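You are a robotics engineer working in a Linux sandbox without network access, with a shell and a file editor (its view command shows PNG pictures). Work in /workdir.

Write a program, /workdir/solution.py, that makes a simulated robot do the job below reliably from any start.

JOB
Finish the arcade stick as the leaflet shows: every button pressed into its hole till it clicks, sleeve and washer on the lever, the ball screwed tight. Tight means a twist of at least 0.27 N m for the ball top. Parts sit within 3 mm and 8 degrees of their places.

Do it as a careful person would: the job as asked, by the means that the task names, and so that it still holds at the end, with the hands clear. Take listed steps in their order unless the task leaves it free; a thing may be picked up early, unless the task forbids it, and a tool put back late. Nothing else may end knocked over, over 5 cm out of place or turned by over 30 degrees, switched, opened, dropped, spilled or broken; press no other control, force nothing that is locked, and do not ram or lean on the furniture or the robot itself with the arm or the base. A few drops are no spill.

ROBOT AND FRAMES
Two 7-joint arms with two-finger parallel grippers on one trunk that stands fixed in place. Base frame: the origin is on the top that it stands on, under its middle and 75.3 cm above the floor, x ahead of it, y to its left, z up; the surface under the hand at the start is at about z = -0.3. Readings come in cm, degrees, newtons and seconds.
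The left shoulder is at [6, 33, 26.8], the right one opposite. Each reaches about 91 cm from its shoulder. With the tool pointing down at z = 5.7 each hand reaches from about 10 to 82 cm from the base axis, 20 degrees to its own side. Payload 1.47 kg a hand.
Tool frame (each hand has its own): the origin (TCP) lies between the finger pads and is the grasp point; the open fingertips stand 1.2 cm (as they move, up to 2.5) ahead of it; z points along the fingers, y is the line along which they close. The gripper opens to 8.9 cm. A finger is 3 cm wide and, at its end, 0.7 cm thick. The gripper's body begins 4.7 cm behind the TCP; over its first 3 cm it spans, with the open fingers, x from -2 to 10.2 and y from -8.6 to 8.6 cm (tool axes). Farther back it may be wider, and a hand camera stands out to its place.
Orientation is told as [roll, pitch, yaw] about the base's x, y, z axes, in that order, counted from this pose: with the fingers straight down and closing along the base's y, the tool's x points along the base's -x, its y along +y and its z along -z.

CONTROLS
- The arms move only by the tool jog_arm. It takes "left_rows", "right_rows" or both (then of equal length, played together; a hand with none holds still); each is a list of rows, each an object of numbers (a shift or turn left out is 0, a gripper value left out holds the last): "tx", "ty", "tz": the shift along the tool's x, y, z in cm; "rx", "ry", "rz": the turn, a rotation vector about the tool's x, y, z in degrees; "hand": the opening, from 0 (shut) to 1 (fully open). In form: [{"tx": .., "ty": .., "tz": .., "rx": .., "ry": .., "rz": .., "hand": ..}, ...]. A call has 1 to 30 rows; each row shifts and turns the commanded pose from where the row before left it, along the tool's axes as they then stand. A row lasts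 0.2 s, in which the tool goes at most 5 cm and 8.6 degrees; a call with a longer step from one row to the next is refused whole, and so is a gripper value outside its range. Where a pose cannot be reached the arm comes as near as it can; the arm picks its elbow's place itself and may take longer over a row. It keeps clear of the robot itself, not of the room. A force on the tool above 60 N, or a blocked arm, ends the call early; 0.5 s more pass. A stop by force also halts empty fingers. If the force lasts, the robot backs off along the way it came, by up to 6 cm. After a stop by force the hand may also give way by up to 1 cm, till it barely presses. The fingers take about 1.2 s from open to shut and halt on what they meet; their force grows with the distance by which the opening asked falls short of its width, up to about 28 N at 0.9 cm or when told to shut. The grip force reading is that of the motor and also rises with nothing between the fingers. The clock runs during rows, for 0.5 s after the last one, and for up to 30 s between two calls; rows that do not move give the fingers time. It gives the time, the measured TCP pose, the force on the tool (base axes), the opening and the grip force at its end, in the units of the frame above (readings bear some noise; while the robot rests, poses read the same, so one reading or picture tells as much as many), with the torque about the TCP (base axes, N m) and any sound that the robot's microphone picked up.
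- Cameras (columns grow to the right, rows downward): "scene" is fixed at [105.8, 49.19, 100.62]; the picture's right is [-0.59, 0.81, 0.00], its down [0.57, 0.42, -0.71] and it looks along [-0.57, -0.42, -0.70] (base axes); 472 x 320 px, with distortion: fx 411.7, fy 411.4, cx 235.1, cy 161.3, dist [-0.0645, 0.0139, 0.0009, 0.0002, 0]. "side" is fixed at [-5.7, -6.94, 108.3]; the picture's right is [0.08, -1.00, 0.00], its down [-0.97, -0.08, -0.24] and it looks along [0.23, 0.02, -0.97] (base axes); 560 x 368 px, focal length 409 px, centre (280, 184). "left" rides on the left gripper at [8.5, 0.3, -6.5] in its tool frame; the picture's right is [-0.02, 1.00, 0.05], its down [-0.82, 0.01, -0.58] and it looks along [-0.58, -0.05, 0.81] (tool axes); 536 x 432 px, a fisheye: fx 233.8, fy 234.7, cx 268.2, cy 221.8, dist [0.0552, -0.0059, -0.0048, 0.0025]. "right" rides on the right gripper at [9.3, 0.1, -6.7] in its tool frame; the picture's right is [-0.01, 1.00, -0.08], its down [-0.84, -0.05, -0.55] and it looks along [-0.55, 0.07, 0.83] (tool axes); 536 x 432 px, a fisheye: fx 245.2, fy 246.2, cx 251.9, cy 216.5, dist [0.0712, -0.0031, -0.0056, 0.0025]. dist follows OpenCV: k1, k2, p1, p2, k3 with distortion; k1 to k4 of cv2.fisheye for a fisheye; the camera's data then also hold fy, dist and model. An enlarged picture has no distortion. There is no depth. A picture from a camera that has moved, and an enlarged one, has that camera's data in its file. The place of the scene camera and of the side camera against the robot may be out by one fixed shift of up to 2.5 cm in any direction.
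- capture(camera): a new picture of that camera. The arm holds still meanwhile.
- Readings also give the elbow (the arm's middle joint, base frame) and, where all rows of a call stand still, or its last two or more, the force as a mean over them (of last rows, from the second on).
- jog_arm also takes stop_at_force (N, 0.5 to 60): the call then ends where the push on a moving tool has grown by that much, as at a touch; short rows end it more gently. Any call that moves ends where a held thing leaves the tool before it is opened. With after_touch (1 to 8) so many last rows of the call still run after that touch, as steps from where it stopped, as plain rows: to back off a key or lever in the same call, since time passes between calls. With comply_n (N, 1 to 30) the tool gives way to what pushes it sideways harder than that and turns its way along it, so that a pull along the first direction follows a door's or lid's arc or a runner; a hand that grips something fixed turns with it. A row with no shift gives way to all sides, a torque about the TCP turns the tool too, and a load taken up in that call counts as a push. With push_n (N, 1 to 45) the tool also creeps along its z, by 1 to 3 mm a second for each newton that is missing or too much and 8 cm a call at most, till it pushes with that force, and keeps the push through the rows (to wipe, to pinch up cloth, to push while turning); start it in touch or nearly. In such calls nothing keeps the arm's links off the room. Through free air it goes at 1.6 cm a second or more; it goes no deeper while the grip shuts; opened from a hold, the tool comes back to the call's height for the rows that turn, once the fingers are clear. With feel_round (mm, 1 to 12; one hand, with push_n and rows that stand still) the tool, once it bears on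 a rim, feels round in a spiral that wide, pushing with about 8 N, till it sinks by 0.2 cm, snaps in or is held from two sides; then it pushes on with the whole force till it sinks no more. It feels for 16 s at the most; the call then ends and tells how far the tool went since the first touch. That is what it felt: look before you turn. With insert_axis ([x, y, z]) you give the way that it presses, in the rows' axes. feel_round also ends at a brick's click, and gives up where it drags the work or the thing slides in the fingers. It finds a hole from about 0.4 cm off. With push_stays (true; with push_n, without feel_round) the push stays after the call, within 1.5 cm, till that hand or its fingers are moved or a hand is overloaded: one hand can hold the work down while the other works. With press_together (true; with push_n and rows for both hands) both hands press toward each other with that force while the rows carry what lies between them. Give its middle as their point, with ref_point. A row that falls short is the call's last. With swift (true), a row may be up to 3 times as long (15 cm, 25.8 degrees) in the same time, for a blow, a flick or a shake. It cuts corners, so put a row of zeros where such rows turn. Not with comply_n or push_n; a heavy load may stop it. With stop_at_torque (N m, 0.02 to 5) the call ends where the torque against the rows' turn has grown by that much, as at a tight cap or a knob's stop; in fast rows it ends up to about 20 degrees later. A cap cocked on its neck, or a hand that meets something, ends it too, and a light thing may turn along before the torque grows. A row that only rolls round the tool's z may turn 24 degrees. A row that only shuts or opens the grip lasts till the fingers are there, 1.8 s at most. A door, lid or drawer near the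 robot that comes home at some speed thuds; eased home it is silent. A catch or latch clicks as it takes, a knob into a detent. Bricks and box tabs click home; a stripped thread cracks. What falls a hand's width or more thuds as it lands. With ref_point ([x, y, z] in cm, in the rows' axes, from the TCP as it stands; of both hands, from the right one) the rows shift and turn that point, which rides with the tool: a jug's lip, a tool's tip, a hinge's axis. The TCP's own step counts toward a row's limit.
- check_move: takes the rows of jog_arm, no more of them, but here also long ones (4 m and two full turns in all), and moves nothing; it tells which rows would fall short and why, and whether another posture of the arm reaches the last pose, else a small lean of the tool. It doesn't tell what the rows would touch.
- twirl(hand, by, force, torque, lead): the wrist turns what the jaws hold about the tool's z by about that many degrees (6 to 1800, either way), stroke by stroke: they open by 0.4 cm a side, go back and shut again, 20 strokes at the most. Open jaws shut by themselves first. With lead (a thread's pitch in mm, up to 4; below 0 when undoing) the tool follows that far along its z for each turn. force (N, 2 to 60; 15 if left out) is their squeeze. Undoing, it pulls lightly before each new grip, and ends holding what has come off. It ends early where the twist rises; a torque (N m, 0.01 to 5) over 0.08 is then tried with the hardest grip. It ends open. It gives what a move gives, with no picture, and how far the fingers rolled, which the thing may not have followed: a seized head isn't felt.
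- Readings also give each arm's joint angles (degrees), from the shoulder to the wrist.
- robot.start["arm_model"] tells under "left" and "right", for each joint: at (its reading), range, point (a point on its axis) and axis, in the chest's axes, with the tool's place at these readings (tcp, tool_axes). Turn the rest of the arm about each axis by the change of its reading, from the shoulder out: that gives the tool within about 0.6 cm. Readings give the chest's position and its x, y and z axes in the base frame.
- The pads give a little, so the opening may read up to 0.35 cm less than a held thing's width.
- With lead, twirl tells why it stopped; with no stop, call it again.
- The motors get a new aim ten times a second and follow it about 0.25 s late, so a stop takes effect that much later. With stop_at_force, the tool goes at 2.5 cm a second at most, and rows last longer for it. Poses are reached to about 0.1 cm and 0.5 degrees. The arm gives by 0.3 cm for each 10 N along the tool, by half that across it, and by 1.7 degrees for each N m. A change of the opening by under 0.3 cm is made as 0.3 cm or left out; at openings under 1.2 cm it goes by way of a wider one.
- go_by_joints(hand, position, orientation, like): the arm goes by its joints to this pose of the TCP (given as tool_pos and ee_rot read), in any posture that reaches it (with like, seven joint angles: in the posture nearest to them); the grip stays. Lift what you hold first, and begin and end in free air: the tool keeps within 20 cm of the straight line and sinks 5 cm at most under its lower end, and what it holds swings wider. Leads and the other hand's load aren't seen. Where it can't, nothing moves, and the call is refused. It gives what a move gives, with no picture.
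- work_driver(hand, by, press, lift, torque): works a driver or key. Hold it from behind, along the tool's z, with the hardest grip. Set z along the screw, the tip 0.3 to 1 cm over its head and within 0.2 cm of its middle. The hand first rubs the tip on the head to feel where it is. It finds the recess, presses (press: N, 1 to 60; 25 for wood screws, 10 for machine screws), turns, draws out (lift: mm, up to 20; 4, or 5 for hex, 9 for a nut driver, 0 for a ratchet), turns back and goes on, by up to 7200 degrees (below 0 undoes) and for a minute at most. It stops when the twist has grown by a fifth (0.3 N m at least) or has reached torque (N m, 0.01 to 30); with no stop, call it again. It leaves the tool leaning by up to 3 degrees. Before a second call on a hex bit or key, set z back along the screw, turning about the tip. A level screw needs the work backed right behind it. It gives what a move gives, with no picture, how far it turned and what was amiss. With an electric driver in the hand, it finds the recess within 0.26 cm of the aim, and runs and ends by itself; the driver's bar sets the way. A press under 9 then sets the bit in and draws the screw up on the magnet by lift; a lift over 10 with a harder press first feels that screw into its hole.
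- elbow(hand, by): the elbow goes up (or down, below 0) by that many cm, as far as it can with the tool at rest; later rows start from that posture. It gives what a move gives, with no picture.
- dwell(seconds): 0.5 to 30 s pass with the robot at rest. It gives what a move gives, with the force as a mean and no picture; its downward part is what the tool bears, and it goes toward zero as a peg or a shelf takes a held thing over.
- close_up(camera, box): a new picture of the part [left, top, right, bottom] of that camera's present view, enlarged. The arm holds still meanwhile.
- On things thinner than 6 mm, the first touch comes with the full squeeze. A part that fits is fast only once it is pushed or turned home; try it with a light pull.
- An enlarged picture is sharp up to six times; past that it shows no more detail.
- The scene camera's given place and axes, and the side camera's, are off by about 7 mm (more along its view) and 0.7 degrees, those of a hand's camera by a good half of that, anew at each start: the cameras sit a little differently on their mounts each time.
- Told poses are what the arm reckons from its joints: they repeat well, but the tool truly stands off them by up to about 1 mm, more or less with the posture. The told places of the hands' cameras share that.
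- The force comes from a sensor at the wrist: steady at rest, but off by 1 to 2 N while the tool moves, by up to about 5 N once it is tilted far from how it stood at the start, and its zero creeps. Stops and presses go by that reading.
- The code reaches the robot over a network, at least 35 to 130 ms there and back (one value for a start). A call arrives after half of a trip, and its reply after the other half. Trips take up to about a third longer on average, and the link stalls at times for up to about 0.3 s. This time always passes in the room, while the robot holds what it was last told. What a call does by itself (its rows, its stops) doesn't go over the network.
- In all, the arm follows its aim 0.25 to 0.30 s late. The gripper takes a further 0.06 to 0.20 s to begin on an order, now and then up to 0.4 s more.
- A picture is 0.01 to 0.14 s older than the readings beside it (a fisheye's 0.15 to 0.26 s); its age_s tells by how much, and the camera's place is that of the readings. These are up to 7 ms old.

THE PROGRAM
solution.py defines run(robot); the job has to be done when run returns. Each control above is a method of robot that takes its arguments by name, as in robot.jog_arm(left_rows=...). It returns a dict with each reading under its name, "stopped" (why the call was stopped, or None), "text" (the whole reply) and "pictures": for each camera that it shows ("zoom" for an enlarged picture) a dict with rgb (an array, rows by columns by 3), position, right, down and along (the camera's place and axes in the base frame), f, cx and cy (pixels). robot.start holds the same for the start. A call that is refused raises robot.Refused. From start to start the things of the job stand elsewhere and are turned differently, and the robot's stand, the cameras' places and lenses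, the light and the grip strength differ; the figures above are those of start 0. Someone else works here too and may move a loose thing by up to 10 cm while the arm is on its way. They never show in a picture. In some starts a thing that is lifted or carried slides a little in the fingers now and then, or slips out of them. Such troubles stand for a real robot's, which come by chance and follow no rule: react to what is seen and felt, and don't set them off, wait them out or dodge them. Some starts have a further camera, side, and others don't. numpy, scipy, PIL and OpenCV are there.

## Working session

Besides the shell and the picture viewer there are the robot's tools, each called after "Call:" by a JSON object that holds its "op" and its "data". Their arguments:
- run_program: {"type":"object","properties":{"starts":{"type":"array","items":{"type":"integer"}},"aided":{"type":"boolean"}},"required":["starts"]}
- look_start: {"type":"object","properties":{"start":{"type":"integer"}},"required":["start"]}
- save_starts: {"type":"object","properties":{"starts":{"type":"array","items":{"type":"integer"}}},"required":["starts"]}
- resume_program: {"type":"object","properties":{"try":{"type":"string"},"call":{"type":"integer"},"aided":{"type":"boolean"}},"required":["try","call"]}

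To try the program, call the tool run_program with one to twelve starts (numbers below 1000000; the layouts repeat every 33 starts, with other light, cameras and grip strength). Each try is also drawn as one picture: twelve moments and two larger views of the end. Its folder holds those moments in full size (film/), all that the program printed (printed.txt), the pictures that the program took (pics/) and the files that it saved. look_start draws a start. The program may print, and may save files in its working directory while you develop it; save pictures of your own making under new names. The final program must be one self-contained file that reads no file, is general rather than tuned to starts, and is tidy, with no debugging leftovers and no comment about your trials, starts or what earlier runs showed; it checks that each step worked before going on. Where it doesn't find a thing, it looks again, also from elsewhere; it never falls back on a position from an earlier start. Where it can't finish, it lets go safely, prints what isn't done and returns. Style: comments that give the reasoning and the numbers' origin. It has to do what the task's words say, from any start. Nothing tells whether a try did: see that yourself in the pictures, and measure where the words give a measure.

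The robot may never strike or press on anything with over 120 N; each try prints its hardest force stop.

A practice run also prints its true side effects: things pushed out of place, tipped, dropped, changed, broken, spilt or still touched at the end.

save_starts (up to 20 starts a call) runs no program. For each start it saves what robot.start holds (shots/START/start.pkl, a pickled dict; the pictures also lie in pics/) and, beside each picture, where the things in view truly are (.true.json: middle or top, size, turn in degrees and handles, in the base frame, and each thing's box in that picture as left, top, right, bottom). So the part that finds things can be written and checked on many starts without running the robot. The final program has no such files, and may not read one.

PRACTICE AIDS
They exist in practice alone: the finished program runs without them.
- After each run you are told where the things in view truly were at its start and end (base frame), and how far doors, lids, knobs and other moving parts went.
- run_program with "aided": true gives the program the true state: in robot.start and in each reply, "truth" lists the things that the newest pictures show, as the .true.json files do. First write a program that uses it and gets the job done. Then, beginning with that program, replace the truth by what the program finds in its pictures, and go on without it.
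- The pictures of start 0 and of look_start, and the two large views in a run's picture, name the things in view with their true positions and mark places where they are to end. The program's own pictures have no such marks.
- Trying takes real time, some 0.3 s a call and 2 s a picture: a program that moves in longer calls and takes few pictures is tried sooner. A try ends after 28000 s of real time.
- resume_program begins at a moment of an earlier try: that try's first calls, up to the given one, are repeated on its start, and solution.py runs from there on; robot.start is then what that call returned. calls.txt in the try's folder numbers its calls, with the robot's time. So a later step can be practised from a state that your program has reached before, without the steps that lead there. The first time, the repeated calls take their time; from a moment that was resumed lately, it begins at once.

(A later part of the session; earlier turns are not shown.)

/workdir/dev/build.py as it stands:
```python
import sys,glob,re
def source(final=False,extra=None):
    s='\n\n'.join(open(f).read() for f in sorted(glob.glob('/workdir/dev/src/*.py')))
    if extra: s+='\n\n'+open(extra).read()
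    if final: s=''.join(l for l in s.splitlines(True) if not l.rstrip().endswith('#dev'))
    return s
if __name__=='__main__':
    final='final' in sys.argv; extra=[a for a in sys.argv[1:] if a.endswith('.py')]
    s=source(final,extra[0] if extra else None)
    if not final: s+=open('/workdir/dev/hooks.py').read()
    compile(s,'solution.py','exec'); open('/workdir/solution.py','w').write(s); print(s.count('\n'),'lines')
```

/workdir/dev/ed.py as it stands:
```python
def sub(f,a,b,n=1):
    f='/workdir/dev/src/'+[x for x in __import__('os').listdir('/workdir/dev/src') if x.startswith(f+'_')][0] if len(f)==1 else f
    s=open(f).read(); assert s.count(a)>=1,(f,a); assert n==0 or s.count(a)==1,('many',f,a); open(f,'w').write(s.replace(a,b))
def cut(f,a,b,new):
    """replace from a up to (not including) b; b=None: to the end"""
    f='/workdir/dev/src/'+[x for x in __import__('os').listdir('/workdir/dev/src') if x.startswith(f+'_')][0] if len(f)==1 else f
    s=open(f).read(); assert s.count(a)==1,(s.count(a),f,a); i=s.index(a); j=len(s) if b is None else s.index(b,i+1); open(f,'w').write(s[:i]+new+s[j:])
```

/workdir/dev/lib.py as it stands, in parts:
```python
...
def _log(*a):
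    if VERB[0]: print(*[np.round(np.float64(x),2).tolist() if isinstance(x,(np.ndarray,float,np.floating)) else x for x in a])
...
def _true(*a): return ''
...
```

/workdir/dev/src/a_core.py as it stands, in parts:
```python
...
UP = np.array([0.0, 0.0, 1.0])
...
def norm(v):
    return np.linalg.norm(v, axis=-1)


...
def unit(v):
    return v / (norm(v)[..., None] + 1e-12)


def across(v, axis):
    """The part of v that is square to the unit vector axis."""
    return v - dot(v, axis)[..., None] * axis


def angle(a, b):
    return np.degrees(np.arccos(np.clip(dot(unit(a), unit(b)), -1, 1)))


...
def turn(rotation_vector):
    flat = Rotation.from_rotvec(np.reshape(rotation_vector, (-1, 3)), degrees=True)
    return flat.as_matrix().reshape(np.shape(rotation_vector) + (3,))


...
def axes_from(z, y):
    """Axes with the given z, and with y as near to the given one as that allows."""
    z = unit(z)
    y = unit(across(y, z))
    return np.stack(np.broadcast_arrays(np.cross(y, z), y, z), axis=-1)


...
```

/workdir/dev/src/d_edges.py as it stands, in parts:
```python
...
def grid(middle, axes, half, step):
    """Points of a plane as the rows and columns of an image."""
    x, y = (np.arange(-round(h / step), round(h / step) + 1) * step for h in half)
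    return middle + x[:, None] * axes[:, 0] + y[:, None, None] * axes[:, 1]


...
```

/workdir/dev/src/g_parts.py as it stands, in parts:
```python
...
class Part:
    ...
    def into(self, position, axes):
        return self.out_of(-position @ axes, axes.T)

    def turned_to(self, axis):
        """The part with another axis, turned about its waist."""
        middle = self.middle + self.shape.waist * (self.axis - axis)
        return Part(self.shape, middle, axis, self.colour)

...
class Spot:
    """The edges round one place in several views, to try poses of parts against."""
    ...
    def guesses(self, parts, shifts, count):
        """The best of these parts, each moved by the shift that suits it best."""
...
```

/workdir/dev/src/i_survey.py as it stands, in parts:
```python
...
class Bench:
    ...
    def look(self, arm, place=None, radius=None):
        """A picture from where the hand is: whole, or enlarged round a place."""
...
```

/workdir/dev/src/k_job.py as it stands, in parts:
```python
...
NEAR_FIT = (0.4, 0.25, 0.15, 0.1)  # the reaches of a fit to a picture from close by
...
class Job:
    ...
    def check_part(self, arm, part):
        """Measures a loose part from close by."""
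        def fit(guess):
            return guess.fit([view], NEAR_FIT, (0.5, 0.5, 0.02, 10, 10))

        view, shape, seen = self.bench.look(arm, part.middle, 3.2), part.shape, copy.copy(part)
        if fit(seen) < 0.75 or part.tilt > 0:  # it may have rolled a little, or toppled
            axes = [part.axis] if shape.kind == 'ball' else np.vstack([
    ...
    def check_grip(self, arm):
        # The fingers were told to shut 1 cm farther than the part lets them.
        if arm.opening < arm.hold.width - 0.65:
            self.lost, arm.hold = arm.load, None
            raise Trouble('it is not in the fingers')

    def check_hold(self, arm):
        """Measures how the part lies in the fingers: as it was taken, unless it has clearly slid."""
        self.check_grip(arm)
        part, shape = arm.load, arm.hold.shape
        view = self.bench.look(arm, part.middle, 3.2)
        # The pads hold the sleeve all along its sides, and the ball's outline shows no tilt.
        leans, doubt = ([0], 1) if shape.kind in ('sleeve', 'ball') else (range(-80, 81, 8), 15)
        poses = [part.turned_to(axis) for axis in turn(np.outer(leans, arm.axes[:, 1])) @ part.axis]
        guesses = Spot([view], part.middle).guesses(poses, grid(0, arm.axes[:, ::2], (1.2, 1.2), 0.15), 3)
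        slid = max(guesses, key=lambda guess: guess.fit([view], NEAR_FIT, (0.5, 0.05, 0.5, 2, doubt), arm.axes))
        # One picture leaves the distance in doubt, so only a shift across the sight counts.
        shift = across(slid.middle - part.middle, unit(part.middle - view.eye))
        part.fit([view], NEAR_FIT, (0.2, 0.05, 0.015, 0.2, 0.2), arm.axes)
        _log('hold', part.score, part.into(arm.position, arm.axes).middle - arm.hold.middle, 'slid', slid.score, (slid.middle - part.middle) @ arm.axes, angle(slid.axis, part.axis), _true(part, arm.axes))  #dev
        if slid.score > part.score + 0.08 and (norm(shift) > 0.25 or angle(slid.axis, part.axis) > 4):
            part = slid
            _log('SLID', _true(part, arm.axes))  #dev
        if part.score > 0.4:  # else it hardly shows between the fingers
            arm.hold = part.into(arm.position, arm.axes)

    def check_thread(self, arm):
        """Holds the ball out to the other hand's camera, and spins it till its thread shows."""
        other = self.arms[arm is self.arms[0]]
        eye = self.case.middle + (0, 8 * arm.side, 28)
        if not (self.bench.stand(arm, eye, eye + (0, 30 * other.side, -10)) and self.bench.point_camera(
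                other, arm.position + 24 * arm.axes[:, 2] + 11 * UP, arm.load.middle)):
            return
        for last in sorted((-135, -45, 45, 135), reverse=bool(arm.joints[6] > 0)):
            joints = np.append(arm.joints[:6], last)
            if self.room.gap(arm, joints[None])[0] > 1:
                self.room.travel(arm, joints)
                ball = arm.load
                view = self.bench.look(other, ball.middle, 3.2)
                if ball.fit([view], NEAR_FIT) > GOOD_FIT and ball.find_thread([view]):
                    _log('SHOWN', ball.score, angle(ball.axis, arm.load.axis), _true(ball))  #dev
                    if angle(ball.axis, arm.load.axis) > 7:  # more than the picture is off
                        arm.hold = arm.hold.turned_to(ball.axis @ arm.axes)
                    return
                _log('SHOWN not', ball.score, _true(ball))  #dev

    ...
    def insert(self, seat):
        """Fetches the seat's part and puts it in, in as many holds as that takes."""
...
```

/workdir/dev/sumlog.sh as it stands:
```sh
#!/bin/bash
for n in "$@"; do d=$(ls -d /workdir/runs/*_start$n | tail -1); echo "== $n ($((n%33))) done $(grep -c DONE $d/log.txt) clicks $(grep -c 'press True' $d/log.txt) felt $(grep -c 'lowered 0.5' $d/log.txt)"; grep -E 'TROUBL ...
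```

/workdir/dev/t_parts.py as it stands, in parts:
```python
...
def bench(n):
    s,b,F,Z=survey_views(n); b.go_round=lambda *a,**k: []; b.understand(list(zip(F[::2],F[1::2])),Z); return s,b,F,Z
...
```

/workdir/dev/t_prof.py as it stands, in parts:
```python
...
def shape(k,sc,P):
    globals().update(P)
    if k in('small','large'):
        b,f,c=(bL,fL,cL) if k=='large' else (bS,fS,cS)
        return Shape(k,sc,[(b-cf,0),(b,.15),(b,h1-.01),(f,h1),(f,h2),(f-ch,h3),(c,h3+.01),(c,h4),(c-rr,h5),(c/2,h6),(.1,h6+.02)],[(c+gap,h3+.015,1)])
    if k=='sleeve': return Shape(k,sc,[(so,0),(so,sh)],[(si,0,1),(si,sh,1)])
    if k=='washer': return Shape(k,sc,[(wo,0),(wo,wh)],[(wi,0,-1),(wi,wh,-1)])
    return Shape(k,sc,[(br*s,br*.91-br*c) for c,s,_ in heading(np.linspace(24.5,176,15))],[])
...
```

```bash
cd /workdir/dev; grep -v 'sweep\|case 0\| not ' ../runs/023_start123/log.txt | cut -c1-170
```

```text
[2] NO PLAN sleeve [33.57, 0.11, 0.09] 77.0
[6] NUDGE left [33.22, 3.0, 5.21] [29.64, 2.54, 5.23] [1.0, -1.0, 0.9]
[8] TROUBLE sleeve it lay too close to the leaflet
[17] CLOSER sleeve [33.42, 0.45, -0.11] 0.51
[26] found 1 sleeve [33.44, 0.26, -0.09] 87.4 0.7 0.7 [184.0, 175.0, 181.0]
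[26] PICK sleeve left [33.44, 0.26, -0.09] 87.4 lam 75.0 cost 5.2
[31] hover 0.63 [-0.09, -0.0, -0.0] hue 0 ERR [-0.05, -0.04, 0.11] tilt 76/90
[34] gripped -0.12 [0.4, 0.1, 0.4]
[39] hold 0.38 [0.32, 0.03, 0.0] slid 0.57 [-1.27, -0.02, 1.76] 1.0 ERR [0.3, 0.01, -0.33] tilt 0/166
[39] SLID ERR [-0.96, -0.01, 1.43] tilt 1/166
[43] lowered 0 2.95 [0.09, -0.12, -0.14] [0.7, -0.7, 0.2]
[46] seated 0.41 [0.13, -0.09, 0.13] 0.92 ERR [1.65, 3.16, 0.66] tilt 0/90
[58] seated 0.27 [-0.12, 0.02, 0.17] 5.73 ERR [1.65, 3.16, 0.66] tilt 0/90
[67] found 1 sleeve [46.18, -0.96, 5.17] 89.34 0.8 0.8 [191.0, 183.0, 188.0]
[67] PICK sleeve left [46.18, -0.96, 5.17] 89.34 lam 52.5 cost 6.65
[70] hover 0.95 [-0.02, 0.01, -0.0] hue 1 ERR [0.06, 0.05, 0.17] tilt 90/90
[73] gripped -0.12 [0.7, -0.4, 0.9]
[78] hold 0.98 [-0.01, -0.0, 0.0] slid 0.59 [0.96, -0.0, 0.27] 1.36 ERR [0.08, -0.0, -0.08] tilt 0/180
[81] lowered 0 2.07 [0.09, 0.01, 0.85] [0.0, 0.0, 0.0]
[82] lowered 0.5 2.07 [0.03, 0.16, -0.54] [-0.4, -0.4, 1.1]
[85] seated 0.91 [0.03, -0.03, -0.12] 2.57 ERR [-0.04, 0.05, 0.07] tilt 0/180
[85] DONE sleeve 951.0
[85] PICK washer right [34.72, 29.41, 1.46] 0.0 lam 0.0 cost 0.0
[91] hover 0.86 [0.03, -0.02, 0.02] hue 3 ERR [0.04, -0.01, 0.08] tilt 2/0
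[94] gripped -0.16 [0.2, -0.1, -0.4]
[99] hold 0.76 [-0.02, -0.0, -0.01] slid 0.9 [0.74, 0.0, 0.95] 45.04 ERR [0.03, -0.02, -0.05] tilt 0/1
[99] SLID ERR [0.77, -0.02, 0.9] tilt 45/1
[104] hold 0.37 [0.07, -0.0, 0.0] slid 0.6 [-0.69, 0.04, -1.2] 41.91 ERR [0.79, -0.04, 0.89] tilt 0/45
[104] SLID ERR [0.1, -0.0, -0.3] tilt 42/45
[109] hold 0.6 [0.14, -0.02, -0.0] slid 0.76 [-0.07, -0.01, 0.04] 2.48 ERR [0.29, 0.02, -0.34] tilt 0/3
[112] lowered 0 2.26 [-0.06, -0.02, 1.43] [-0.2, 0.0, 0.4]
[113] lowered 0.5 2.26 [-0.08, 0.36, -0.2] [0.0, -0.4, 0.1]
[116] seated 0.74 [-0.05, 0.2, 0.09] 0.02 ERR [-0.04, -0.14, 0.11] tilt 0/0
[116] DONE washer 1003.0
[116] PICK ball right [27.07, 34.31, 0.82] 0.0 lam 0.0 cost 2.78
[120] hover 0.93 [-0.03, -0.03, 0.04] hue 1 ERR [0.04, -0.02, 0.05] tilt 0/0
[120] thread 0.0 [0.0, 0.0, 1.0]
[123] gripped -0.04 [-0.1, -0.1, -0.2]
[127] hold 0.97 [-0.03, 0.0, -0.02] slid 0.99 [0.13, -0.01, -0.14] 0.0 ERR [-0.1, -0.07, -0.03] tilt 0/0
[130] lowered 0 0.59 [0.06, -0.02, 0.32] [-0.1, -0.2, -0.3]
[131] lowered 0.5 0.59 [0.0, -0.13, -0.14] [0.4, 0.3, 0.5]
[135] seated 0.97 [0.05, -0.13, 0.22] 0.0 ERR [0.05, 0.03, -0.07] tilt 0/0
[145] twirl None 720.0 -0.45
[146]   < twirl 1210.6 the twist at the wrist rose to the torque asked for []
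[146] twirl the twist at the wrist rose to the torque asked for 491.0 -0.54
[148] seated 0.96 [0.07, -0.04, -0.04] 0.0 ERR [0.04, 0.03, 0.22] tilt 0/0
[148] DONE ball 1212.4
[150] real 706.51 cpu 100.92
```

```bash
cd /workdir/dev; export OMP_NUM_THREADS=1; cat > /tmp/e.py <<'E'
import sys; sys.path.insert(0,'/workdir/dev')
from ed import *
cut('k',"    def check_hold(self, arm):","    def check_thread(",'''    def check_hold(self, arm):
        """Measures how the part lies in the fingers: as it was taken, unless it has clearly slid."""
        self.check_grip(arm)
        taken, part, kind = arm.load, arm.load, arm.hold.shape.kind
        view = self.bench.look(arm, part.middle, 3.2)
        to_beat = part.fit([view], NEAR_FIT, (0.2, 0.05, 0.015, 0.2, 0.2), arm.axes) + 0.08
        _log('hold', part.score, part.into(arm.position, arm.axes).middle - arm.hold.middle, _true(part, arm.axes))  #dev
        # A slide is a few mm and degrees.  Farther off, a mirrored pose or the lever behind it may
        # look alike, so that is searched only if the part is plainly not as it was taken.
        reach, lean = (1.2, 80) if part.score < 0.4 and kind != 'sleeve' else (0.45, 16)
        leans = [0] if kind == 'ball' else range(-lean, lean + 1, 8)
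        poses = [taken.turned_to(axis) for axis in turn(np.outer(leans, arm.axes[:, 1])) @ taken.axis]
        for guess in Spot([view], taken.middle).guesses(poses, grid(0, arm.axes[:, ::2], (reach, reach), 0.15), 3):
            guess.fit([view], NEAR_FIT, (0.5, 0.05, 0.5, 2, 15), arm.axes)
            shift, tilt = guess.middle - taken.middle, angle(guess.axis, taken.axis)
            # One picture leaves the distance in doubt, so only a shift across the sight counts.
            slid = norm(across(shift, unit(taken.middle - view.eye))) > 0.25 or tilt > 4
            if slid and guess.score > to_beat and norm(shift) < 1.7 * reach and tilt < lean + 6:
                part, to_beat = guess, guess.score
                _log('SLID', part.score, shift @ arm.axes, tilt, _true(part, arm.axes))  #dev
        if part.score > 0.4:  # else it hardly shows between the fingers
            arm.hold = part.into(arm.position, arm.axes)

''')
sub('k',"""        def fit(guess):
            return guess.fit([view], NEAR_FIT, (0.5, 0.5, 0.02, 10, 10))
""","""        def fit(guess):
            \"\"\"One picture tells its place and its heading, but hardly its height or its tilt.\"\"\"
            axes = axes_from(UP, np.cross(UP, guess.axis) + 1e-6)
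            return guess.fit([view], NEAR_FIT, (0.5, 0.5, 0.02, 10, 0.4), axes)
""")
E
python3 /tmp/e.py; python3 build.py; df -h /workdir | tail -1; du -sh ../runs
```

```text
2286 lines
/dev/vda        252G  6.7G   75G   9% /
5.1G	../runs
```

Call:
{"op": "run_program", "data": {"starts": [60,35,40,43,59,94,156,80,37], "aided": true}}

```text
start 60: the program ran to its end; ended at 972 s after 590 calls; force stops 0; side effects: none; picture: runs/024_start60/film.png
truly, at the start (base frame, cm): arcade stick case middle [49.1, 11.1, 4.4], turned -173.0 degrees; shaft sleeve middle [70.2, 30.2, 0.8], turned 152.0 degrees; dust washer middle [39.9, 28.8, 1.8], turned 97.0 degrees; large red pushbutton middle [70.6, -11.1, 1.9], turned 23.0 degrees; large yellow pushbutton middle [43.7, -10.1, 1.9], turned 2.0 degrees; large green pushbutton middle [58.6, -3.4, 1.9], turned -28.0 degrees; large blue pushbutton middle [60.9, -11.5, 1.9], turned 73.0 degrees; large blue pushbutton middle [60.0, 32.6, 1.9], turned 137.0 degrees; large red pushbutton middle [51.9, -11.1, 1.9], turned 178.0 degrees; large yellow pushbutton middle [58.3, 39.6, 1.9], turned 154.0 degrees; large green pushbutton middle [37.1, -20.6, 0.9], turned 110.0 degrees; small white pushbutton middle [37.9, 36.8, 1.9], turned -109.0 degrees; small orange pushbutton middle [53.6, -24.9, 1.9], turned 166.0 degrees; small orange pushbutton middle [50.8, 23.2, 1.9], turned 51.0 degrees; small white pushbutton middle [68.7, -24.7, 1.9], turned 171.0 degrees; ball top middle [31.3, 32.9, 1.2], turned -54.0 degrees
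truly, at the end (base frame, cm): arcade stick case middle [49.1, 11.1, 4.4], turned -173.0 degrees; shaft sleeve middle [56.8, 13.5, 6.1], turned 89.0 degrees; dust washer middle [56.8, 13.5, 5.1], turned 50.0 degrees; large red pushbutton middle [50.4, 12.1, 4.5], turned 132.0 degrees; large yellow pushbutton middle [47.1, 10.3, 4.5], turned 59.0 degrees; large green pushbutton middle [43.6, 9.9, 4.5], turned -68.0 degrees; large blue pushbutton middle [39.9, 10.0, 4.5], turned 163.0 degrees; large blue pushbutton middle [49.9, 15.8, 4.5], turned 126.0 degrees; large red pushbutton middle [46.6, 14.1, 4.5], turned -143.0 degrees; large yellow pushbutton middle [43.1, 13.6, 4.5], turned 176.0 degrees; large green pushbutton middle [39.5, 13.8, 4.5], turned -174.0 degrees; small white pushbutton middle [40.6, 4.3, 4.5], turned -99.0 degrees; small orange pushbutton middle [47.7, 5.1, 4.5], turned -176.0 degrees; small orange pushbutton middle [44.2, 4.7, 4.5], turned 1.0 degrees; small white pushbutton middle [51.2, 5.6, 4.5], turned -119.0 degrees; ball top middle [56.8, 13.4, 8.9], turned -24.0 degrees
The arcade stick is finished.

start 35: the program ran to its end; ended at 1008 s after 621 calls; force stops 0; side effects: none; picture: runs/024_start35/film.png
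truly, at the start (base frame, cm): arcade stick case middle [53.7, 0.4, 4.0], turned 79.0 degrees; shaft sleeve middle [41.4, 9.5, 1.4], turned -58.0 degrees; dust washer middle [45.3, 25.1, 1.5], turned -74.0 degrees; large red pushbutton middle [57.2, -17.9, 1.6], turned -81.0 degrees; large yellow pushbutton middle [70.5, -16.1, 0.7], turned -165.0 degrees; large green pushbutton middle [72.2, -9.4, 0.7], turned -11.0 degrees; large blue pushbutton middle [65.1, 25.6, 1.6], turned -173.0 degrees; large blue pushbutton middle [46.7, -32.4, 0.7], turned -12.0 degrees; large red pushbutton middle [53.0, 38.0, 0.8], turned -179.0 degrees; large yellow pushbutton middle [75.1, 16.3, 0.7], turned 133.0 degrees; large green pushbutton middle [46.7, -13.7, 1.6], turned -33.0 degrees; small white pushbutton middle [42.6, 19.5, 1.6], turned 135.0 degrees; small orange pushbutton middle [71.6, -21.0, 0.7], turned -171.0 degrees; small orange pushbutton middle [56.5, 19.3, 1.6], turned 104.0 degrees; small white pushbutton middle [33.9, -30.3, 0.7], turned -125.0 degrees; ball top middle [73.1, 37.8, 1.0], turned 86.0 degrees
truly, at the end (base frame, cm): arcade stick case middle [53.8, 0.5, 4.0], turned 79.0 degrees; shaft sleeve middle [53.5, -7.3, 5.7], turned -68.0 degrees; dust washer middle [53.6, -7.3, 4.7], turned -22.0 degrees; large red pushbutton middle [57.2, 1.9, 4.1], turned -71.0 degrees; large yellow pushbutton middle [57.8, 5.2, 4.1], turned -95.0 degrees; large green pushbutton middle [54.3, 6.0, 4.1], turned -20.0 degrees; large blue pushbutton middle [55.5, 9.2, 4.1], turned 176.0 degrees; large blue pushbutton middle [57.8, -1.6, 4.1], turned 38.0 degrees; large red pushbutton middle [54.2, -0.9, 4.1], turned 110.0 degrees; large yellow pushbutton middle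 [53.6, 2.6, 4.1], turned 132.0 degrees; large green pushbutton middle [59.1, 8.5, 4.1], turned -122.0 degrees; small white pushbutton middle [50.1, 10.3, 4.1], turned 85.0 degrees; small orange pushbutton middle [49.4, 6.9, 4.1], turned 159.0 degrees; small orange pushbutton middle [48.7, 3.6, 4.1], turned 85.0 degrees; small white pushbutton middle [48.1, 0.3, 4.1], turned -32.0 degrees; ball top middle [53.6, -7.2, 8.3], turned -172.0 degrees
The arcade stick is finished.

start 40: the program ran to its end; ended at 1078 s after 617 calls; force stops 0; side effects: none; picture: runs/024_start40/film.png
truly, at the start (base frame, cm): arcade stick case middle [55.3, -6.6, 4.0], turned 80.0 degrees; shaft sleeve middle [40.6, 32.8, 0.4], turned 86.0 degrees; dust washer middle [50.9, 17.0, 1.5], turned -95.0 degrees; large red pushbutton middle [33.6, -31.3, 0.6], turned 168.0 degrees; large yellow pushbutton middle [63.9, 16.6, 1.5], turned 28.0 degrees; large green pushbutton middle [44.2, 3.6, 1.5], turned -121.0 degrees; large blue pushbutton middle [68.3, 0.0, 1.5], turned 48.0 degrees; large blue pushbutton middle [66.2, -28.6, 1.5], turned -179.0 degrees; large red pushbutton middle [73.7, -20.1, 0.7], turned 171.0 degrees; large yellow pushbutton middle [56.9, 28.0, 0.6], turned 23.0 degrees; large green pushbutton middle [57.0, -38.3, 1.5], turned 99.0 degrees; small white pushbutton middle [65.0, 6.6, 1.5], turned 21.0 degrees; small orange pushbutton middle [65.8, -43.9, 0.6], turned 38.0 degrees; small orange pushbutton middle [70.0, 27.7, 0.6], turned 29.0 degrees; small white pushbutton middle [65.1, -34.7, 1.5], turned -72.0 degrees; ball top middle [43.2, -36.2, 1.8], turned -146.0 degrees
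truly, at the end (base frame, cm): arcade stick case middle [55.2, -6.7, 4.0], turned 79.0 degrees; shaft sleeve middle [55.1, -14.5, 5.7], turned 156.0 degrees; dust washer middle [55.2, -14.6, 4.7], turned -65.0 degrees; large red pushbutton middle [55.7, -8.1, 4.1], turned -159.0 degrees; large yellow pushbutton middle [59.3, -1.8, 4.1], turned 21.0 degrees; large green pushbutton middle [55.7, -1.1, 4.1], turned -180.0 degrees; large blue pushbutton middle [57.0, 2.2, 4.1], turned -35.0 degrees; large blue pushbutton middle [59.3, -8.8, 4.1], turned -122.0 degrees; large red pushbutton middle [58.7, -5.2, 4.1], turned 88.0 degrees; large yellow pushbutton middle [55.1, -4.5, 4.1], turned 39.0 degrees; large green pushbutton middle [60.6, 1.5, 4.1], turned 75.0 degrees; small white pushbutton middle [49.5, -6.9, 4.1], turned -39.0 degrees; small orange pushbutton middle [50.8, -0.2, 4.1], turned 68.0 degrees; small orange pushbutton middle [50.1, -3.6, 4.1], turned -8.0 degrees; small white pushbutton middle [51.4, 3.2, 4.1], turned -52.0 degrees; ball top middle [55.1, -14.5, 8.3], turned 50.0 degrees
The arcade stick is finished.

start 43: the program ran to its end; ended at 1170 s after 678 calls; force stops 0; side effects: none; picture: runs/024_start43/film.png
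truly, at the start (base frame, cm): arcade stick case middle [37.6, -22.7, 4.1], turned -140.0 degrees; shaft sleeve middle [57.3, -25.1, 1.3], turned -44.0 degrees; dust washer middle [49.1, -1.4, 1.4], turned 32.0 degrees; large red pushbutton middle [34.6, -49.9, 1.5], turned -103.0 degrees; large yellow pushbutton middle [6.3, -44.1, 0.5], turned -168.0 degrees; large green pushbutton middle [66.1, -28.9, 0.5], turned -126.0 degrees; large blue pushbutton middle [54.8, -16.0, 1.5], turned 12.0 degrees; large blue pushbutton middle [10.2, -49.4, 0.5], turned 89.0 degrees; large red pushbutton middle [75.9, -6.3, 0.6], turned 44.0 degrees; large yellow pushbutton middle [55.8, -4.4, 1.5], turned -37.0 degrees; large green pushbutton middle [44.5, -47.2, 1.5], turned -154.0 degrees; small white pushbutton middle [63.6, -6.5, 1.5], turned -101.0 degrees; small orange pushbutton middle [18.9, -33.5, 1.5], turned 35.0 degrees; small orange pushbutton middle [49.9, -11.1, 1.5], turned -72.0 degrees; small white pushbutton middle [27.9, -48.9, 1.5], turned -138.0 degrees; ball top middle [54.3, 1.1, 1.8], turned -99.0 degrees
truly, at the end (base frame, cm): arcade stick case middle [37.7, -22.7, 4.1], turned -140.0 degrees; shaft sleeve middle [43.0, -16.3, 5.9], turned -23.0 degrees; dust washer middle [43.1, -16.3, 4.8], turned 24.0 degrees; large red pushbutton middle [38.2, -21.2, 4.2], turned -73.0 degrees; large yellow pushbutton middle [31.1, -24.0, 4.2], turned -79.0 degrees; large green pushbutton middle [33.6, -26.9, 4.2], turned -38.0 degrees; large blue pushbutton middle [30.4, -28.9, 4.2], turned 34.0 degrees; large blue pushbutton middle [35.7, -18.2, 4.2], turned 88.0 degrees; large red pushbutton middle [33.9, -21.6, 4.2], turned 161.0 degrees; large yellow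 pushbutton middle [36.4, -24.6, 4.2], turned -29.0 degrees; large green pushbutton middle [27.9, -25.9, 4.2], turned -122.0 degrees; small white pushbutton middle [42.6, -26.3, 4.2], turned -111.0 degrees; small orange pushbutton middle [39.9, -28.7, 4.2], turned 87.0 degrees; small orange pushbutton middle [37.1, -31.0, 4.2], turned -43.0 degrees; small white pushbutton middle [34.3, -33.4, 4.2], turned -48.0 degrees; ball top middle [43.0, -16.4, 8.7], turned -157.0 degrees
The arcade stick is finished.

start 59: the program ran to its end; ended at 1600 s after 1501 calls; force stops 0; side effects: none; picture: runs/024_start59/film.png
truly, at the start (base frame, cm): arcade stick case middle [41.5, -19.4, 4.6], turned 61.0 degrees; shaft sleeve middle [30.1, -13.6, 2.0], turned -108.0 degrees; dust washer middle [47.6, 2.8, 2.1], turned -141.0 degrees; large red pushbutton middle [29.4, -50.0, 2.1], turned -165.0 degrees; large yellow pushbutton middle [7.7, -44.9, 1.2], turned 168.0 degrees; large green pushbutton middle [49.8, -31.4, 2.1], turned -24.0 degrees; large blue pushbutton middle [60.5, -4.4, 2.1], turned 17.0 degrees; large blue pushbutton middle [33.0, -37.7, 2.1], turned -3.0 degrees; large red pushbutton middle [64.1, -21.8, 1.2], turned 162.0 degrees; large yellow pushbutton middle [56.6, -7.5, 2.1], turned 160.0 degrees; large green pushbutton middle [27.6, -53.6, 1.2], turned -155.0 degrees; small white pushbutton middle [67.4, -7.3, 2.1], turned -81.0 degrees; small orange pushbutton middle [26.6, -17.6, 2.1], turned 44.0 degrees; small orange pushbutton middle [50.6, -5.1, 2.1], turned -90.0 degrees; small white pushbutton middle [19.8, -28.7, 2.1], turned 0.0 degrees; ball top middle [52.2, 1.7, 2.4], turned -145.0 degrees
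truly, at the end (base frame, cm): arcade stick case middle [41.4, -19.3, 4.6], turned 62.0 degrees; shaft sleeve middle [30.1, -13.6, 2.0], turned -108.0 degrees; dust washer middle [47.6, 2.8, 2.1], turned -141.0 degrees; large red pushbutton middle [45.1, -18.9, 4.7], turned -75.0 degrees; large yellow pushbutton middle [7.7, -44.9, 1.2], turned 168.0 degrees; large green pushbutton middle [43.5, -14.1, 4.7], turned -109.0 degrees; large blue pushbutton middle [44.6, -22.5, 4.7], turned -2.0 degrees; large blue pushbutton middle [45.7, -11.3, 4.7], turned 45.0 degrees; large red pushbutton middle [41.4, -20.8, 4.7], turned 115.0 degrees; large yellow pushbutton middle [41.8, -17.2, 4.7], turned 149.0 degrees; large green pushbutton middle [27.6, -53.6, 1.2], turned -155.0 degrees; small white pushbutton middle [35.7, -17.8, 4.7], turned -20.0 degrees; small orange pushbutton middle [39.0, -11.7, 4.7], turned 30.0 degrees; small orange pushbutton middle [37.4, -14.8, 4.7], turned -51.0 degrees; small white pushbutton middle [40.7, -8.6, 4.7], turned -81.0 degrees; ball top middle [52.2, 1.7, 2.4], turned -145.0 degrees
CRASH   File "solution.py", line 282, in call
    reply = getattr(self.robot, control)(**arguments)
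  File "solution.py", line 2274, in call
    if len(_Rec.calls) > 1500: raise RuntimeError('too many calls')
                               ^^^^^^^^^^^^^^^^^^^^^^^^^^^^^^^^^^^^
RuntimeError: too many calls

start 94: the program ran to its end; ended at 977 s after 582 calls; force stops 0; side effects: none; picture: runs/024_start94/film.png
truly, at the start (base frame, cm): arcade stick case middle [44.5, 23.4, 4.4], turned 115.0 degrees; shaft sleeve middle [40.5, 7.4, 1.7], turned -106.0 degrees; dust washer middle [24.3, 39.9, 1.8], turned -60.0 degrees; large red pushbutton middle [51.8, -2.9, 1.9], turned -137.0 degrees; large yellow pushbutton middle [49.8, -12.1, 1.3], turned 176.0 degrees; large green pushbutton middle [29.8, 23.9, 1.9], turned -61.0 degrees; large blue pushbutton middle [56.8, 0.9, 1.9], turned 126.0 degrees; large blue pushbutton middle [67.0, -2.4, 0.9], turned 67.0 degrees; large red pushbutton middle [45.9, 47.1, 1.9], turned 147.0 degrees; large yellow pushbutton middle [19.2, 52.6, 1.1], turned 113.0 degrees; large green pushbutton middle [57.7, 12.5, 1.9], turned 70.0 degrees; small white pushbutton middle [52.8, 35.0, 1.9], turned -153.0 degrees; small orange pushbutton middle [30.6, 44.5, 1.9], turned -140.0 degrees; small orange pushbutton middle [66.9, 4.8, 1.9], turned 143.0 degrees; small white pushbutton middle [46.8, 6.2, 1.9], turned 16.0 degrees; ball top middle [40.8, 44.7, 2.2], turned 154.0 degrees
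truly, at the end (base frame, cm): arcade stick case middle [44.3, 23.4, 4.4], turned 115.0 degrees; shaft sleeve middle [48.9, 17.0, 6.1], turned -29.0 degrees; dust washer middle [48.9, 17.0, 5.1], turned -122.0 degrees; large red pushbutton middle [46.3, 26.7, 4.5], turned -26.0 degrees; large yellow pushbutton middle [44.8, 29.9, 4.5], turned 139.0 degrees; large green pushbutton middle [41.4, 28.3, 4.5], turned -112.0 degrees; large blue pushbutton middle [40.4, 31.7, 4.5], turned -164.0 degrees; large blue pushbutton middle [48.9, 24.1, 4.5], turned 146.0 degrees; large red pushbutton middle [45.6, 22.6, 4.5], turned 147.0 degrees; large yellow pushbutton middle [42.9, 25.1, 4.5], turned 111.0 degrees; large green pushbutton middle [43.8, 33.3, 4.5], turned 18.0 degrees; small white pushbutton middle [35.3, 29.3, 4.5], turned -131.0 degrees; small orange pushbutton middle [38.3, 22.9, 4.5], turned -121.0 degrees; small orange pushbutton middle [36.8, 26.1, 4.5], turned 114.0 degrees; small white pushbutton middle [39.7, 19.8, 4.5], turned -55.0 degrees; ball top middle [48.9, 16.9, 8.8], turned -28.0 degrees
The arcade stick is finished.

start 156: the program ran to its end; ended at 1088 s after 623 calls; force stops 0; side effects: none; picture: runs/024_start156/film.png
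truly, at the start (base frame, cm): arcade stick case middle [45.4, 9.6, 3.9], turned 98.0 degrees; shaft sleeve middle [33.3, 0.7, -0.2], turned -80.0 degrees; dust washer middle [34.6, 29.4, 1.4], turned 77.0 degrees; large red pushbutton middle [50.8, 35.8, 1.4], turned -180.0 degrees; large yellow pushbutton middle [43.8, 30.6, 1.4], turned -61.0 degrees; large green pushbutton middle [66.9, 18.7, 0.5], turned -22.0 degrees; large blue pushbutton middle [61.8, -0.5, 1.4], turned 55.0 degrees; large blue pushbutton middle [34.5, -23.9, 0.5], turned 177.0 degrees; large red pushbutton middle [50.5, 45.2, 0.5], turned 145.0 degrees; large yellow pushbutton middle [66.4, -6.6, 1.4], turned 18.0 degrees; large green pushbutton middle [50.9, -11.2, 1.4], turned -77.0 degrees; small white pushbutton middle [46.5, -22.5, 1.4], turned -29.0 degrees; small orange pushbutton middle [52.2, 25.8, 1.4], turned -104.0 degrees; small orange pushbutton middle [57.5, -20.9, 1.4], turned 2.0 degrees; small white pushbutton middle [63.0, 9.8, 1.4], turned -142.0 degrees; ball top middle [27.0, 34.3, 0.8], turned 11.0 degrees
truly, at the end (base frame, cm): arcade stick case middle [45.5, 9.6, 3.9], turned 97.0 degrees; shaft sleeve middle [47.7, 2.2, 5.6], turned -75.0 degrees; dust washer middle [47.8, 2.1, 4.6], turned 120.0 degrees; large red pushbutton middle [48.3, 12.0, 4.0], turned -179.0 degrees; large yellow pushbutton middle [47.8, 15.5, 4.0], turned -31.0 degrees; large green pushbutton middle [44.2, 15.0, 4.0], turned -18.0 degrees; large blue pushbutton middle [44.3, 18.5, 4.0], turned -35.0 degrees; large blue pushbutton middle [50.0, 8.9, 4.0], turned -166.0 degrees; large red pushbutton middle [46.4, 8.4, 4.0], turned 155.0 degrees; large yellow pushbutton middle [44.6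, 11.6, 4.0], turned 40.0 degrees; large green pushbutton middle [47.9, 19.0, 4.0], turned -15.0 degrees; small white pushbutton middle [38.7, 17.8, 4.0], turned 1.0 degrees; small orange pushbutton middle [39.2, 14.4, 4.0], turned -62.0 degrees; small orange pushbutton middle [39.6, 10.9, 4.0], turned 27.0 degrees; small white pushbutton middle [40.1, 7.6, 4.0], turned -98.0 degrees; ball top middle [47.8, 2.2, 8.2], turned -54.0 degrees
The arcade stick is finished.

start 80: the program ran to its end; ended at 1013 s after 616 calls; force stops 0; side effects: none; picture: runs/024_start80/film.png
truly, at the start (base frame, cm): arcade stick case middle [41.9, -20.3, 3.8], turned 131.0 degrees; shaft sleeve middle [69.1, -9.9, 1.2], turned 136.0 degrees; dust washer middle [50.2, 3.5, 1.3], turned 58.0 degrees; large red pushbutton middle [46.8, -49.8, 0.4], turned -48.0 degrees; large yellow pushbutton middle [59.9, 5.3, 1.3], turned -116.0 degrees; large green pushbutton middle [18.6, -43.6, 0.7], turned 84.0 degrees; large blue pushbutton middle [58.6, -25.3, 1.3], turned -5.0 degrees; large blue pushbutton middle [23.0, -37.8, 1.3], turned -165.0 degrees; large red pushbutton middle [48.6, -4.3, 1.3], turned -25.0 degrees; large yellow pushbutton middle [54.2, -2.5, 1.3], turned 151.0 degrees; large green pushbutton middle [26.0, -24.3, 1.3], turned 104.0 degrees; small white pushbutton middle [61.1, -11.4, 1.3], turned 66.0 degrees; small orange pushbutton middle [24.3, -28.8, 1.3], turned 22.0 degrees; small orange pushbutton middle [70.8, -14.6, 0.4], turned -7.0 degrees; small white pushbutton middle [40.2, -49.8, 1.3], turned -165.0 degrees; ball top middle [31.3, -49.6, 1.6], turned 56.0 degrees
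truly, at the end (base frame, cm): arcade stick case middle [41.8, -20.3, 3.8], turned 131.0 degrees; shaft sleeve middle [47.8, -25.2, 5.4], turned -146.0 degrees; dust washer middle [47.9, -25.2, 4.4], turned 73.0 degrees; large red pushbutton middle [43.2, -20.8, 3.9], turned 82.0 degrees; large yellow pushbutton middle [40.4, -14.2, 3.9], turned -113.0 degrees; large green pushbutton middle [38.6, -11.2, 3.9], turned -165.0 degrees; large blue pushbutton middle [35.8, -13.6, 3.9], turned -17.0 degrees; large blue pushbutton middle [45.9, -18.4, 3.9], turned -108.0 degrees; large red pushbutton middle [42.7, -16.8, 3.9], turned -53.0 degrees; large yellow pushbutton middle [40.0, -19.2, 3.9], turned 171.0 degrees; large green pushbutton middle [37.7, -16.6, 3.9], turned 138.0 degrees; small white pushbutton middle [38.4, -25.0, 3.9], turned 127.0 degrees; small orange pushbutton middle [36.2, -22.5, 3.9], turned -20.0 degrees; small orange pushbutton middle [33.9, -19.9, 3.9], turned 38.0 degrees; small white pushbutton middle [31.6, -17.3, 3.9], turned -95.0 degrees; ball top middle [47.8, -25.2, 8.1], turned 149.0 degrees
The arcade stick is finished.

start 37: the program ran to its end; ended at 1046 s after 612 calls; force stops 0; side effects: none; picture: runs/024_start37/film.png
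truly, at the start (base frame, cm): arcade stick case middle [46.2, -5.3, 4.0], turned 75.0 degrees; shaft sleeve middle [63.6, 3.0, 1.3], turned -53.0 degrees; dust washer middle [42.4, 18.8, 1.5], turned 94.0 degrees; large red pushbutton middle [38.2, -40.0, 0.6], turned 70.0 degrees; large yellow pushbutton middle [23.4, -36.2, 0.6], turned -48.0 degrees; large green pushbutton middle [44.9, -36.4, 1.5], turned -108.0 degrees; large blue pushbutton middle [58.9, -5.9, 1.5], turned 20.0 degrees; large blue pushbutton middle [67.5, 19.7, 1.5], turned -101.0 degrees; large red pushbutton middle [57.3, -22.8, 1.5], turned 48.0 degrees; large yellow pushbutton middle [36.7, 31.3, 0.6], turned -76.0 degrees; large green pushbutton middle [49.6, 16.3, 1.5], turned -141.0 degrees; small white pushbutton middle [39.4, -30.5, 1.5], turned -30.0 degrees; small orange pushbutton middle [52.3, 10.6, 1.5], turned -130.0 degrees; small orange pushbutton middle [71.6, 9.4, 0.6], turned -47.0 degrees; small white pushbutton middle [25.4, -26.6, 0.6], turned 155.0 degrees; ball top middle [68.2, 4.8, 0.8], turned -87.0 degrees
truly, at the end (base frame, cm): arcade stick case middle [46.1, -5.3, 4.0], turned 75.0 degrees; shaft sleeve middle [45.4, -13.3, 5.8], turned -68.0 degrees; dust washer middle [45.4, -13.2, 4.7], turned 124.0 degrees; large red pushbutton middle [46.5, -6.8, 4.1], turned 121.0 degrees; large yellow pushbutton middle [46.1, -3.2, 4.1], turned 8.0 degrees; large green pushbutton middle [47.1, 0.3, 4.1], turned -59.0 degrees; large blue pushbutton middle [50.1, -7.8, 4.1], turned 21.0 degrees; large blue pushbutton middle [48.6, 3.6, 4.1], turned 179.0 degrees; large red pushbutton middle [49.8, -4.1, 4.1], turned 179.0 degrees; large yellow pushbutton middle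 [50.7, -0.7, 4.1], turned -78.0 degrees; large green pushbutton middle [52.2, 2.6, 4.1], turned 177.0 degrees; small white pushbutton middle [40.2, -5.1, 4.1], turned 39.0 degrees; small orange pushbutton middle [42.1, 1.6, 4.1], turned -109.0 degrees; small orange pushbutton middle [41.1, -1.8, 4.1], turned -49.0 degrees; small white pushbutton middle [43.0, 5.1, 4.1], turned 138.0 degrees; ball top middle [45.4, -13.3, 8.5], turned 2.0 degrees
The arcade stick is finished.
```

```bash
cd /workdir/dev; N=26 W=150 ./sumlog.sh 60 35 40 43 59 94 156 80 37
```

```text
== 60 (27) done 15 clicks 12 felt 2
[550] TROUBLE ball no free way for the right arm
[565] SHOWN 0.97 1.05 ERR [0.03, 0.01, 0.05] tilt 60/60
[585] twirl None 720.0 -0.22
[586] twirl TIGHT 256.0 -0.26
[590] real 1369.27 cpu 45.88
== 35 (2) done 15 clicks 12 felt 5
[175] TROUBLE small button 1 it is no longer where it was seen
[250] REFUSED go_by_joints it found no way there; nothing moved
[394] REFUSED go_by_joints it found no way there; nothing moved
[616] twirl None 720.0 -0.36
[617] twirl TIGHT 84.0 -0.39
[621] real 1502.38 cpu 54.22
== 40 (7) done 15 clicks 12 felt 2
[149] CLOSER sleeve [40.53, 32.78, 0.35] 0.55
[160] CLOSER ball [43.27, -36.22, 1.86] 0.53
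[304] PUT [56.36, 11.5, 1.77] 84.0 0.53
[323] PUT [56.36, 11.5, 1.55] 0.0 8.2
[612]   < twirl 1022.2  ['the right upper arm leant on something, up to 17 N']
[612] twirl None 668.0 -0.34
[613] twirl TIGHT 450.0 -0.41
[617] real 1523.99 cpu 82.09
== 43 (10) done 15 clicks 12 felt 4
[148] CLOSER ball [54.3, 0.99, 1.69] 0.56
[313] PUT [48.92, -7.77, 1.68] 84.0 1.16
[342] PUT [48.92, -7.77, 1.44] 0.0 3.73
[417] TROUBLE upper button 3 it is not in the fingers
[672] twirl None 720.0 -0.23
[673] twirl TIGHT 177.0 -0.22
[678] real 1707.61 cpu 83.38
== 59 (26) done 10 clicks 10 felt 2
[87]   < go_by_joints 61.5 stopped (right hand): the arm was blocked (upper arm on something outside); the commanded pose is now the measured one ['th
[87] TROUBLE the right arm stopped: stopped (right hand): the arm was blocked (upper arm on something outside); the commanded pose is now the measured
[221] CLOSER large button [27.77, -53.67, 1.22] 0.59
[467] REFUSED go_by_joints it found no way there; nothing moved
[657] CLOSER sleeve [30.14, -13.6, 1.9] 0.66
[666] CLOSER large button [27.78, -53.7, 1.07] 0.64
[675] CLOSER ball [52.17, 1.73, 2.45] 0.61
[686] TROUBLE lower button 3 it is not in sight
[817] CLOSER washer [47.59, 2.86, 2.13] 0.66
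[828] CLOSER sleeve [30.12, -13.6, 1.94] 0.63
[839] CLOSER ball [52.18, 1.74, 2.39] 0.62
[850] CLOSER large button [30.82, -54.88, 2.52] 0.4
[861] CLOSER large button [50.9, 11.31, 2.65] 0.38
[872] TROUBLE lower button 3 it is not in sight
[1003] CLOSER sleeve [30.14, -13.58, 1.94] 0.63
[1012] CLOSER large button [27.8, -53.63, 1.25] 0.62
[1021] CLOSER ball [52.2, 1.7, 2.41] 0.57
[1032] TROUBLE lower button 3 it is not in sight
[1163] CLOSER sleeve [30.14, -13.59, 1.92] 0.66
[1172] CLOSER washer [47.62, 2.83, 2.13] 0.65
[1183] CLOSER large button [27.79, -53.66, 1.19] 0.62
[1194] CLOSER ball [52.18, 1.7, 2.43] 0.58
[1205] TROUBLE lower button 3 it is not in sight
[1335] CLOSER washer [47.6, 2.85, 2.12] 0.65
[1346] CLOSER ball [52.16, 1.72, 2.44] 0.63
[1355] CLOSER sleeve [30.11, -13.58, 1.9] 0.62
== 94 (28) done 15 clicks 12 felt 2
[577] twirl None 720.0 -0.45
[578] twirl TIGHT 1.0 -0.45
[582] real 1377.94 cpu 61.29
== 156 (24) done 15 clicks 12 felt 0
[143] CLOSER sleeve [33.28, 0.68, -0.22] 0.6
[514] NO PLAN sleeve [33.26, 0.75, -0.07] 83.53
[521] TROUBLE sleeve it lay too close to the leaflet
[530] CLOSER sleeve [33.22, 0.72, -0.21] 0.61
[559]   < go_by_joints 857.1  ['the left upper arm leant on something, up to 6 N']
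[583] REPLAN
[596] SHOWN 0.97 1.36 ERR [-0.12, 0.02, 0.0] tilt 86/84
[618] twirl None 720.0 -0.24
[619] twirl TIGHT 506.0 -0.4
[623] real 1550.92 cpu 102.93
== 80 (14) done 15 clicks 12 felt 5
[151] CLOSER ball [31.16, -49.61, 1.67] 0.61
[327]   < go_by_joints 430.1 stopped (left hand): the held thing left the tool; the commanded pose is now the measured one []
[327] TROUBLE upper button 2 the left arm stopped: stopped (left hand): the held thing left the tool; the commanded pose is now the measured one
[351] PUT [63.47, -4.29, 1.38] 0.0 15.65
[389] REPLAN
[611] twirl None 720.0 -0.35
[612] twirl TIGHT 163.0 -0.39
[616] real 1420.2 cpu 69.27
== 37 (4) done 15 clicks 12 felt 6
[148] CLOSER large button [57.02, -22.88, 1.91] 0.54
[335] TROUBLE upper button 2 it is not in its place
[607] twirl None 720.0 -0.26
[608] twirl TIGHT 156.0 -0.23
[612] real 1488.8 cpu 72.42
```

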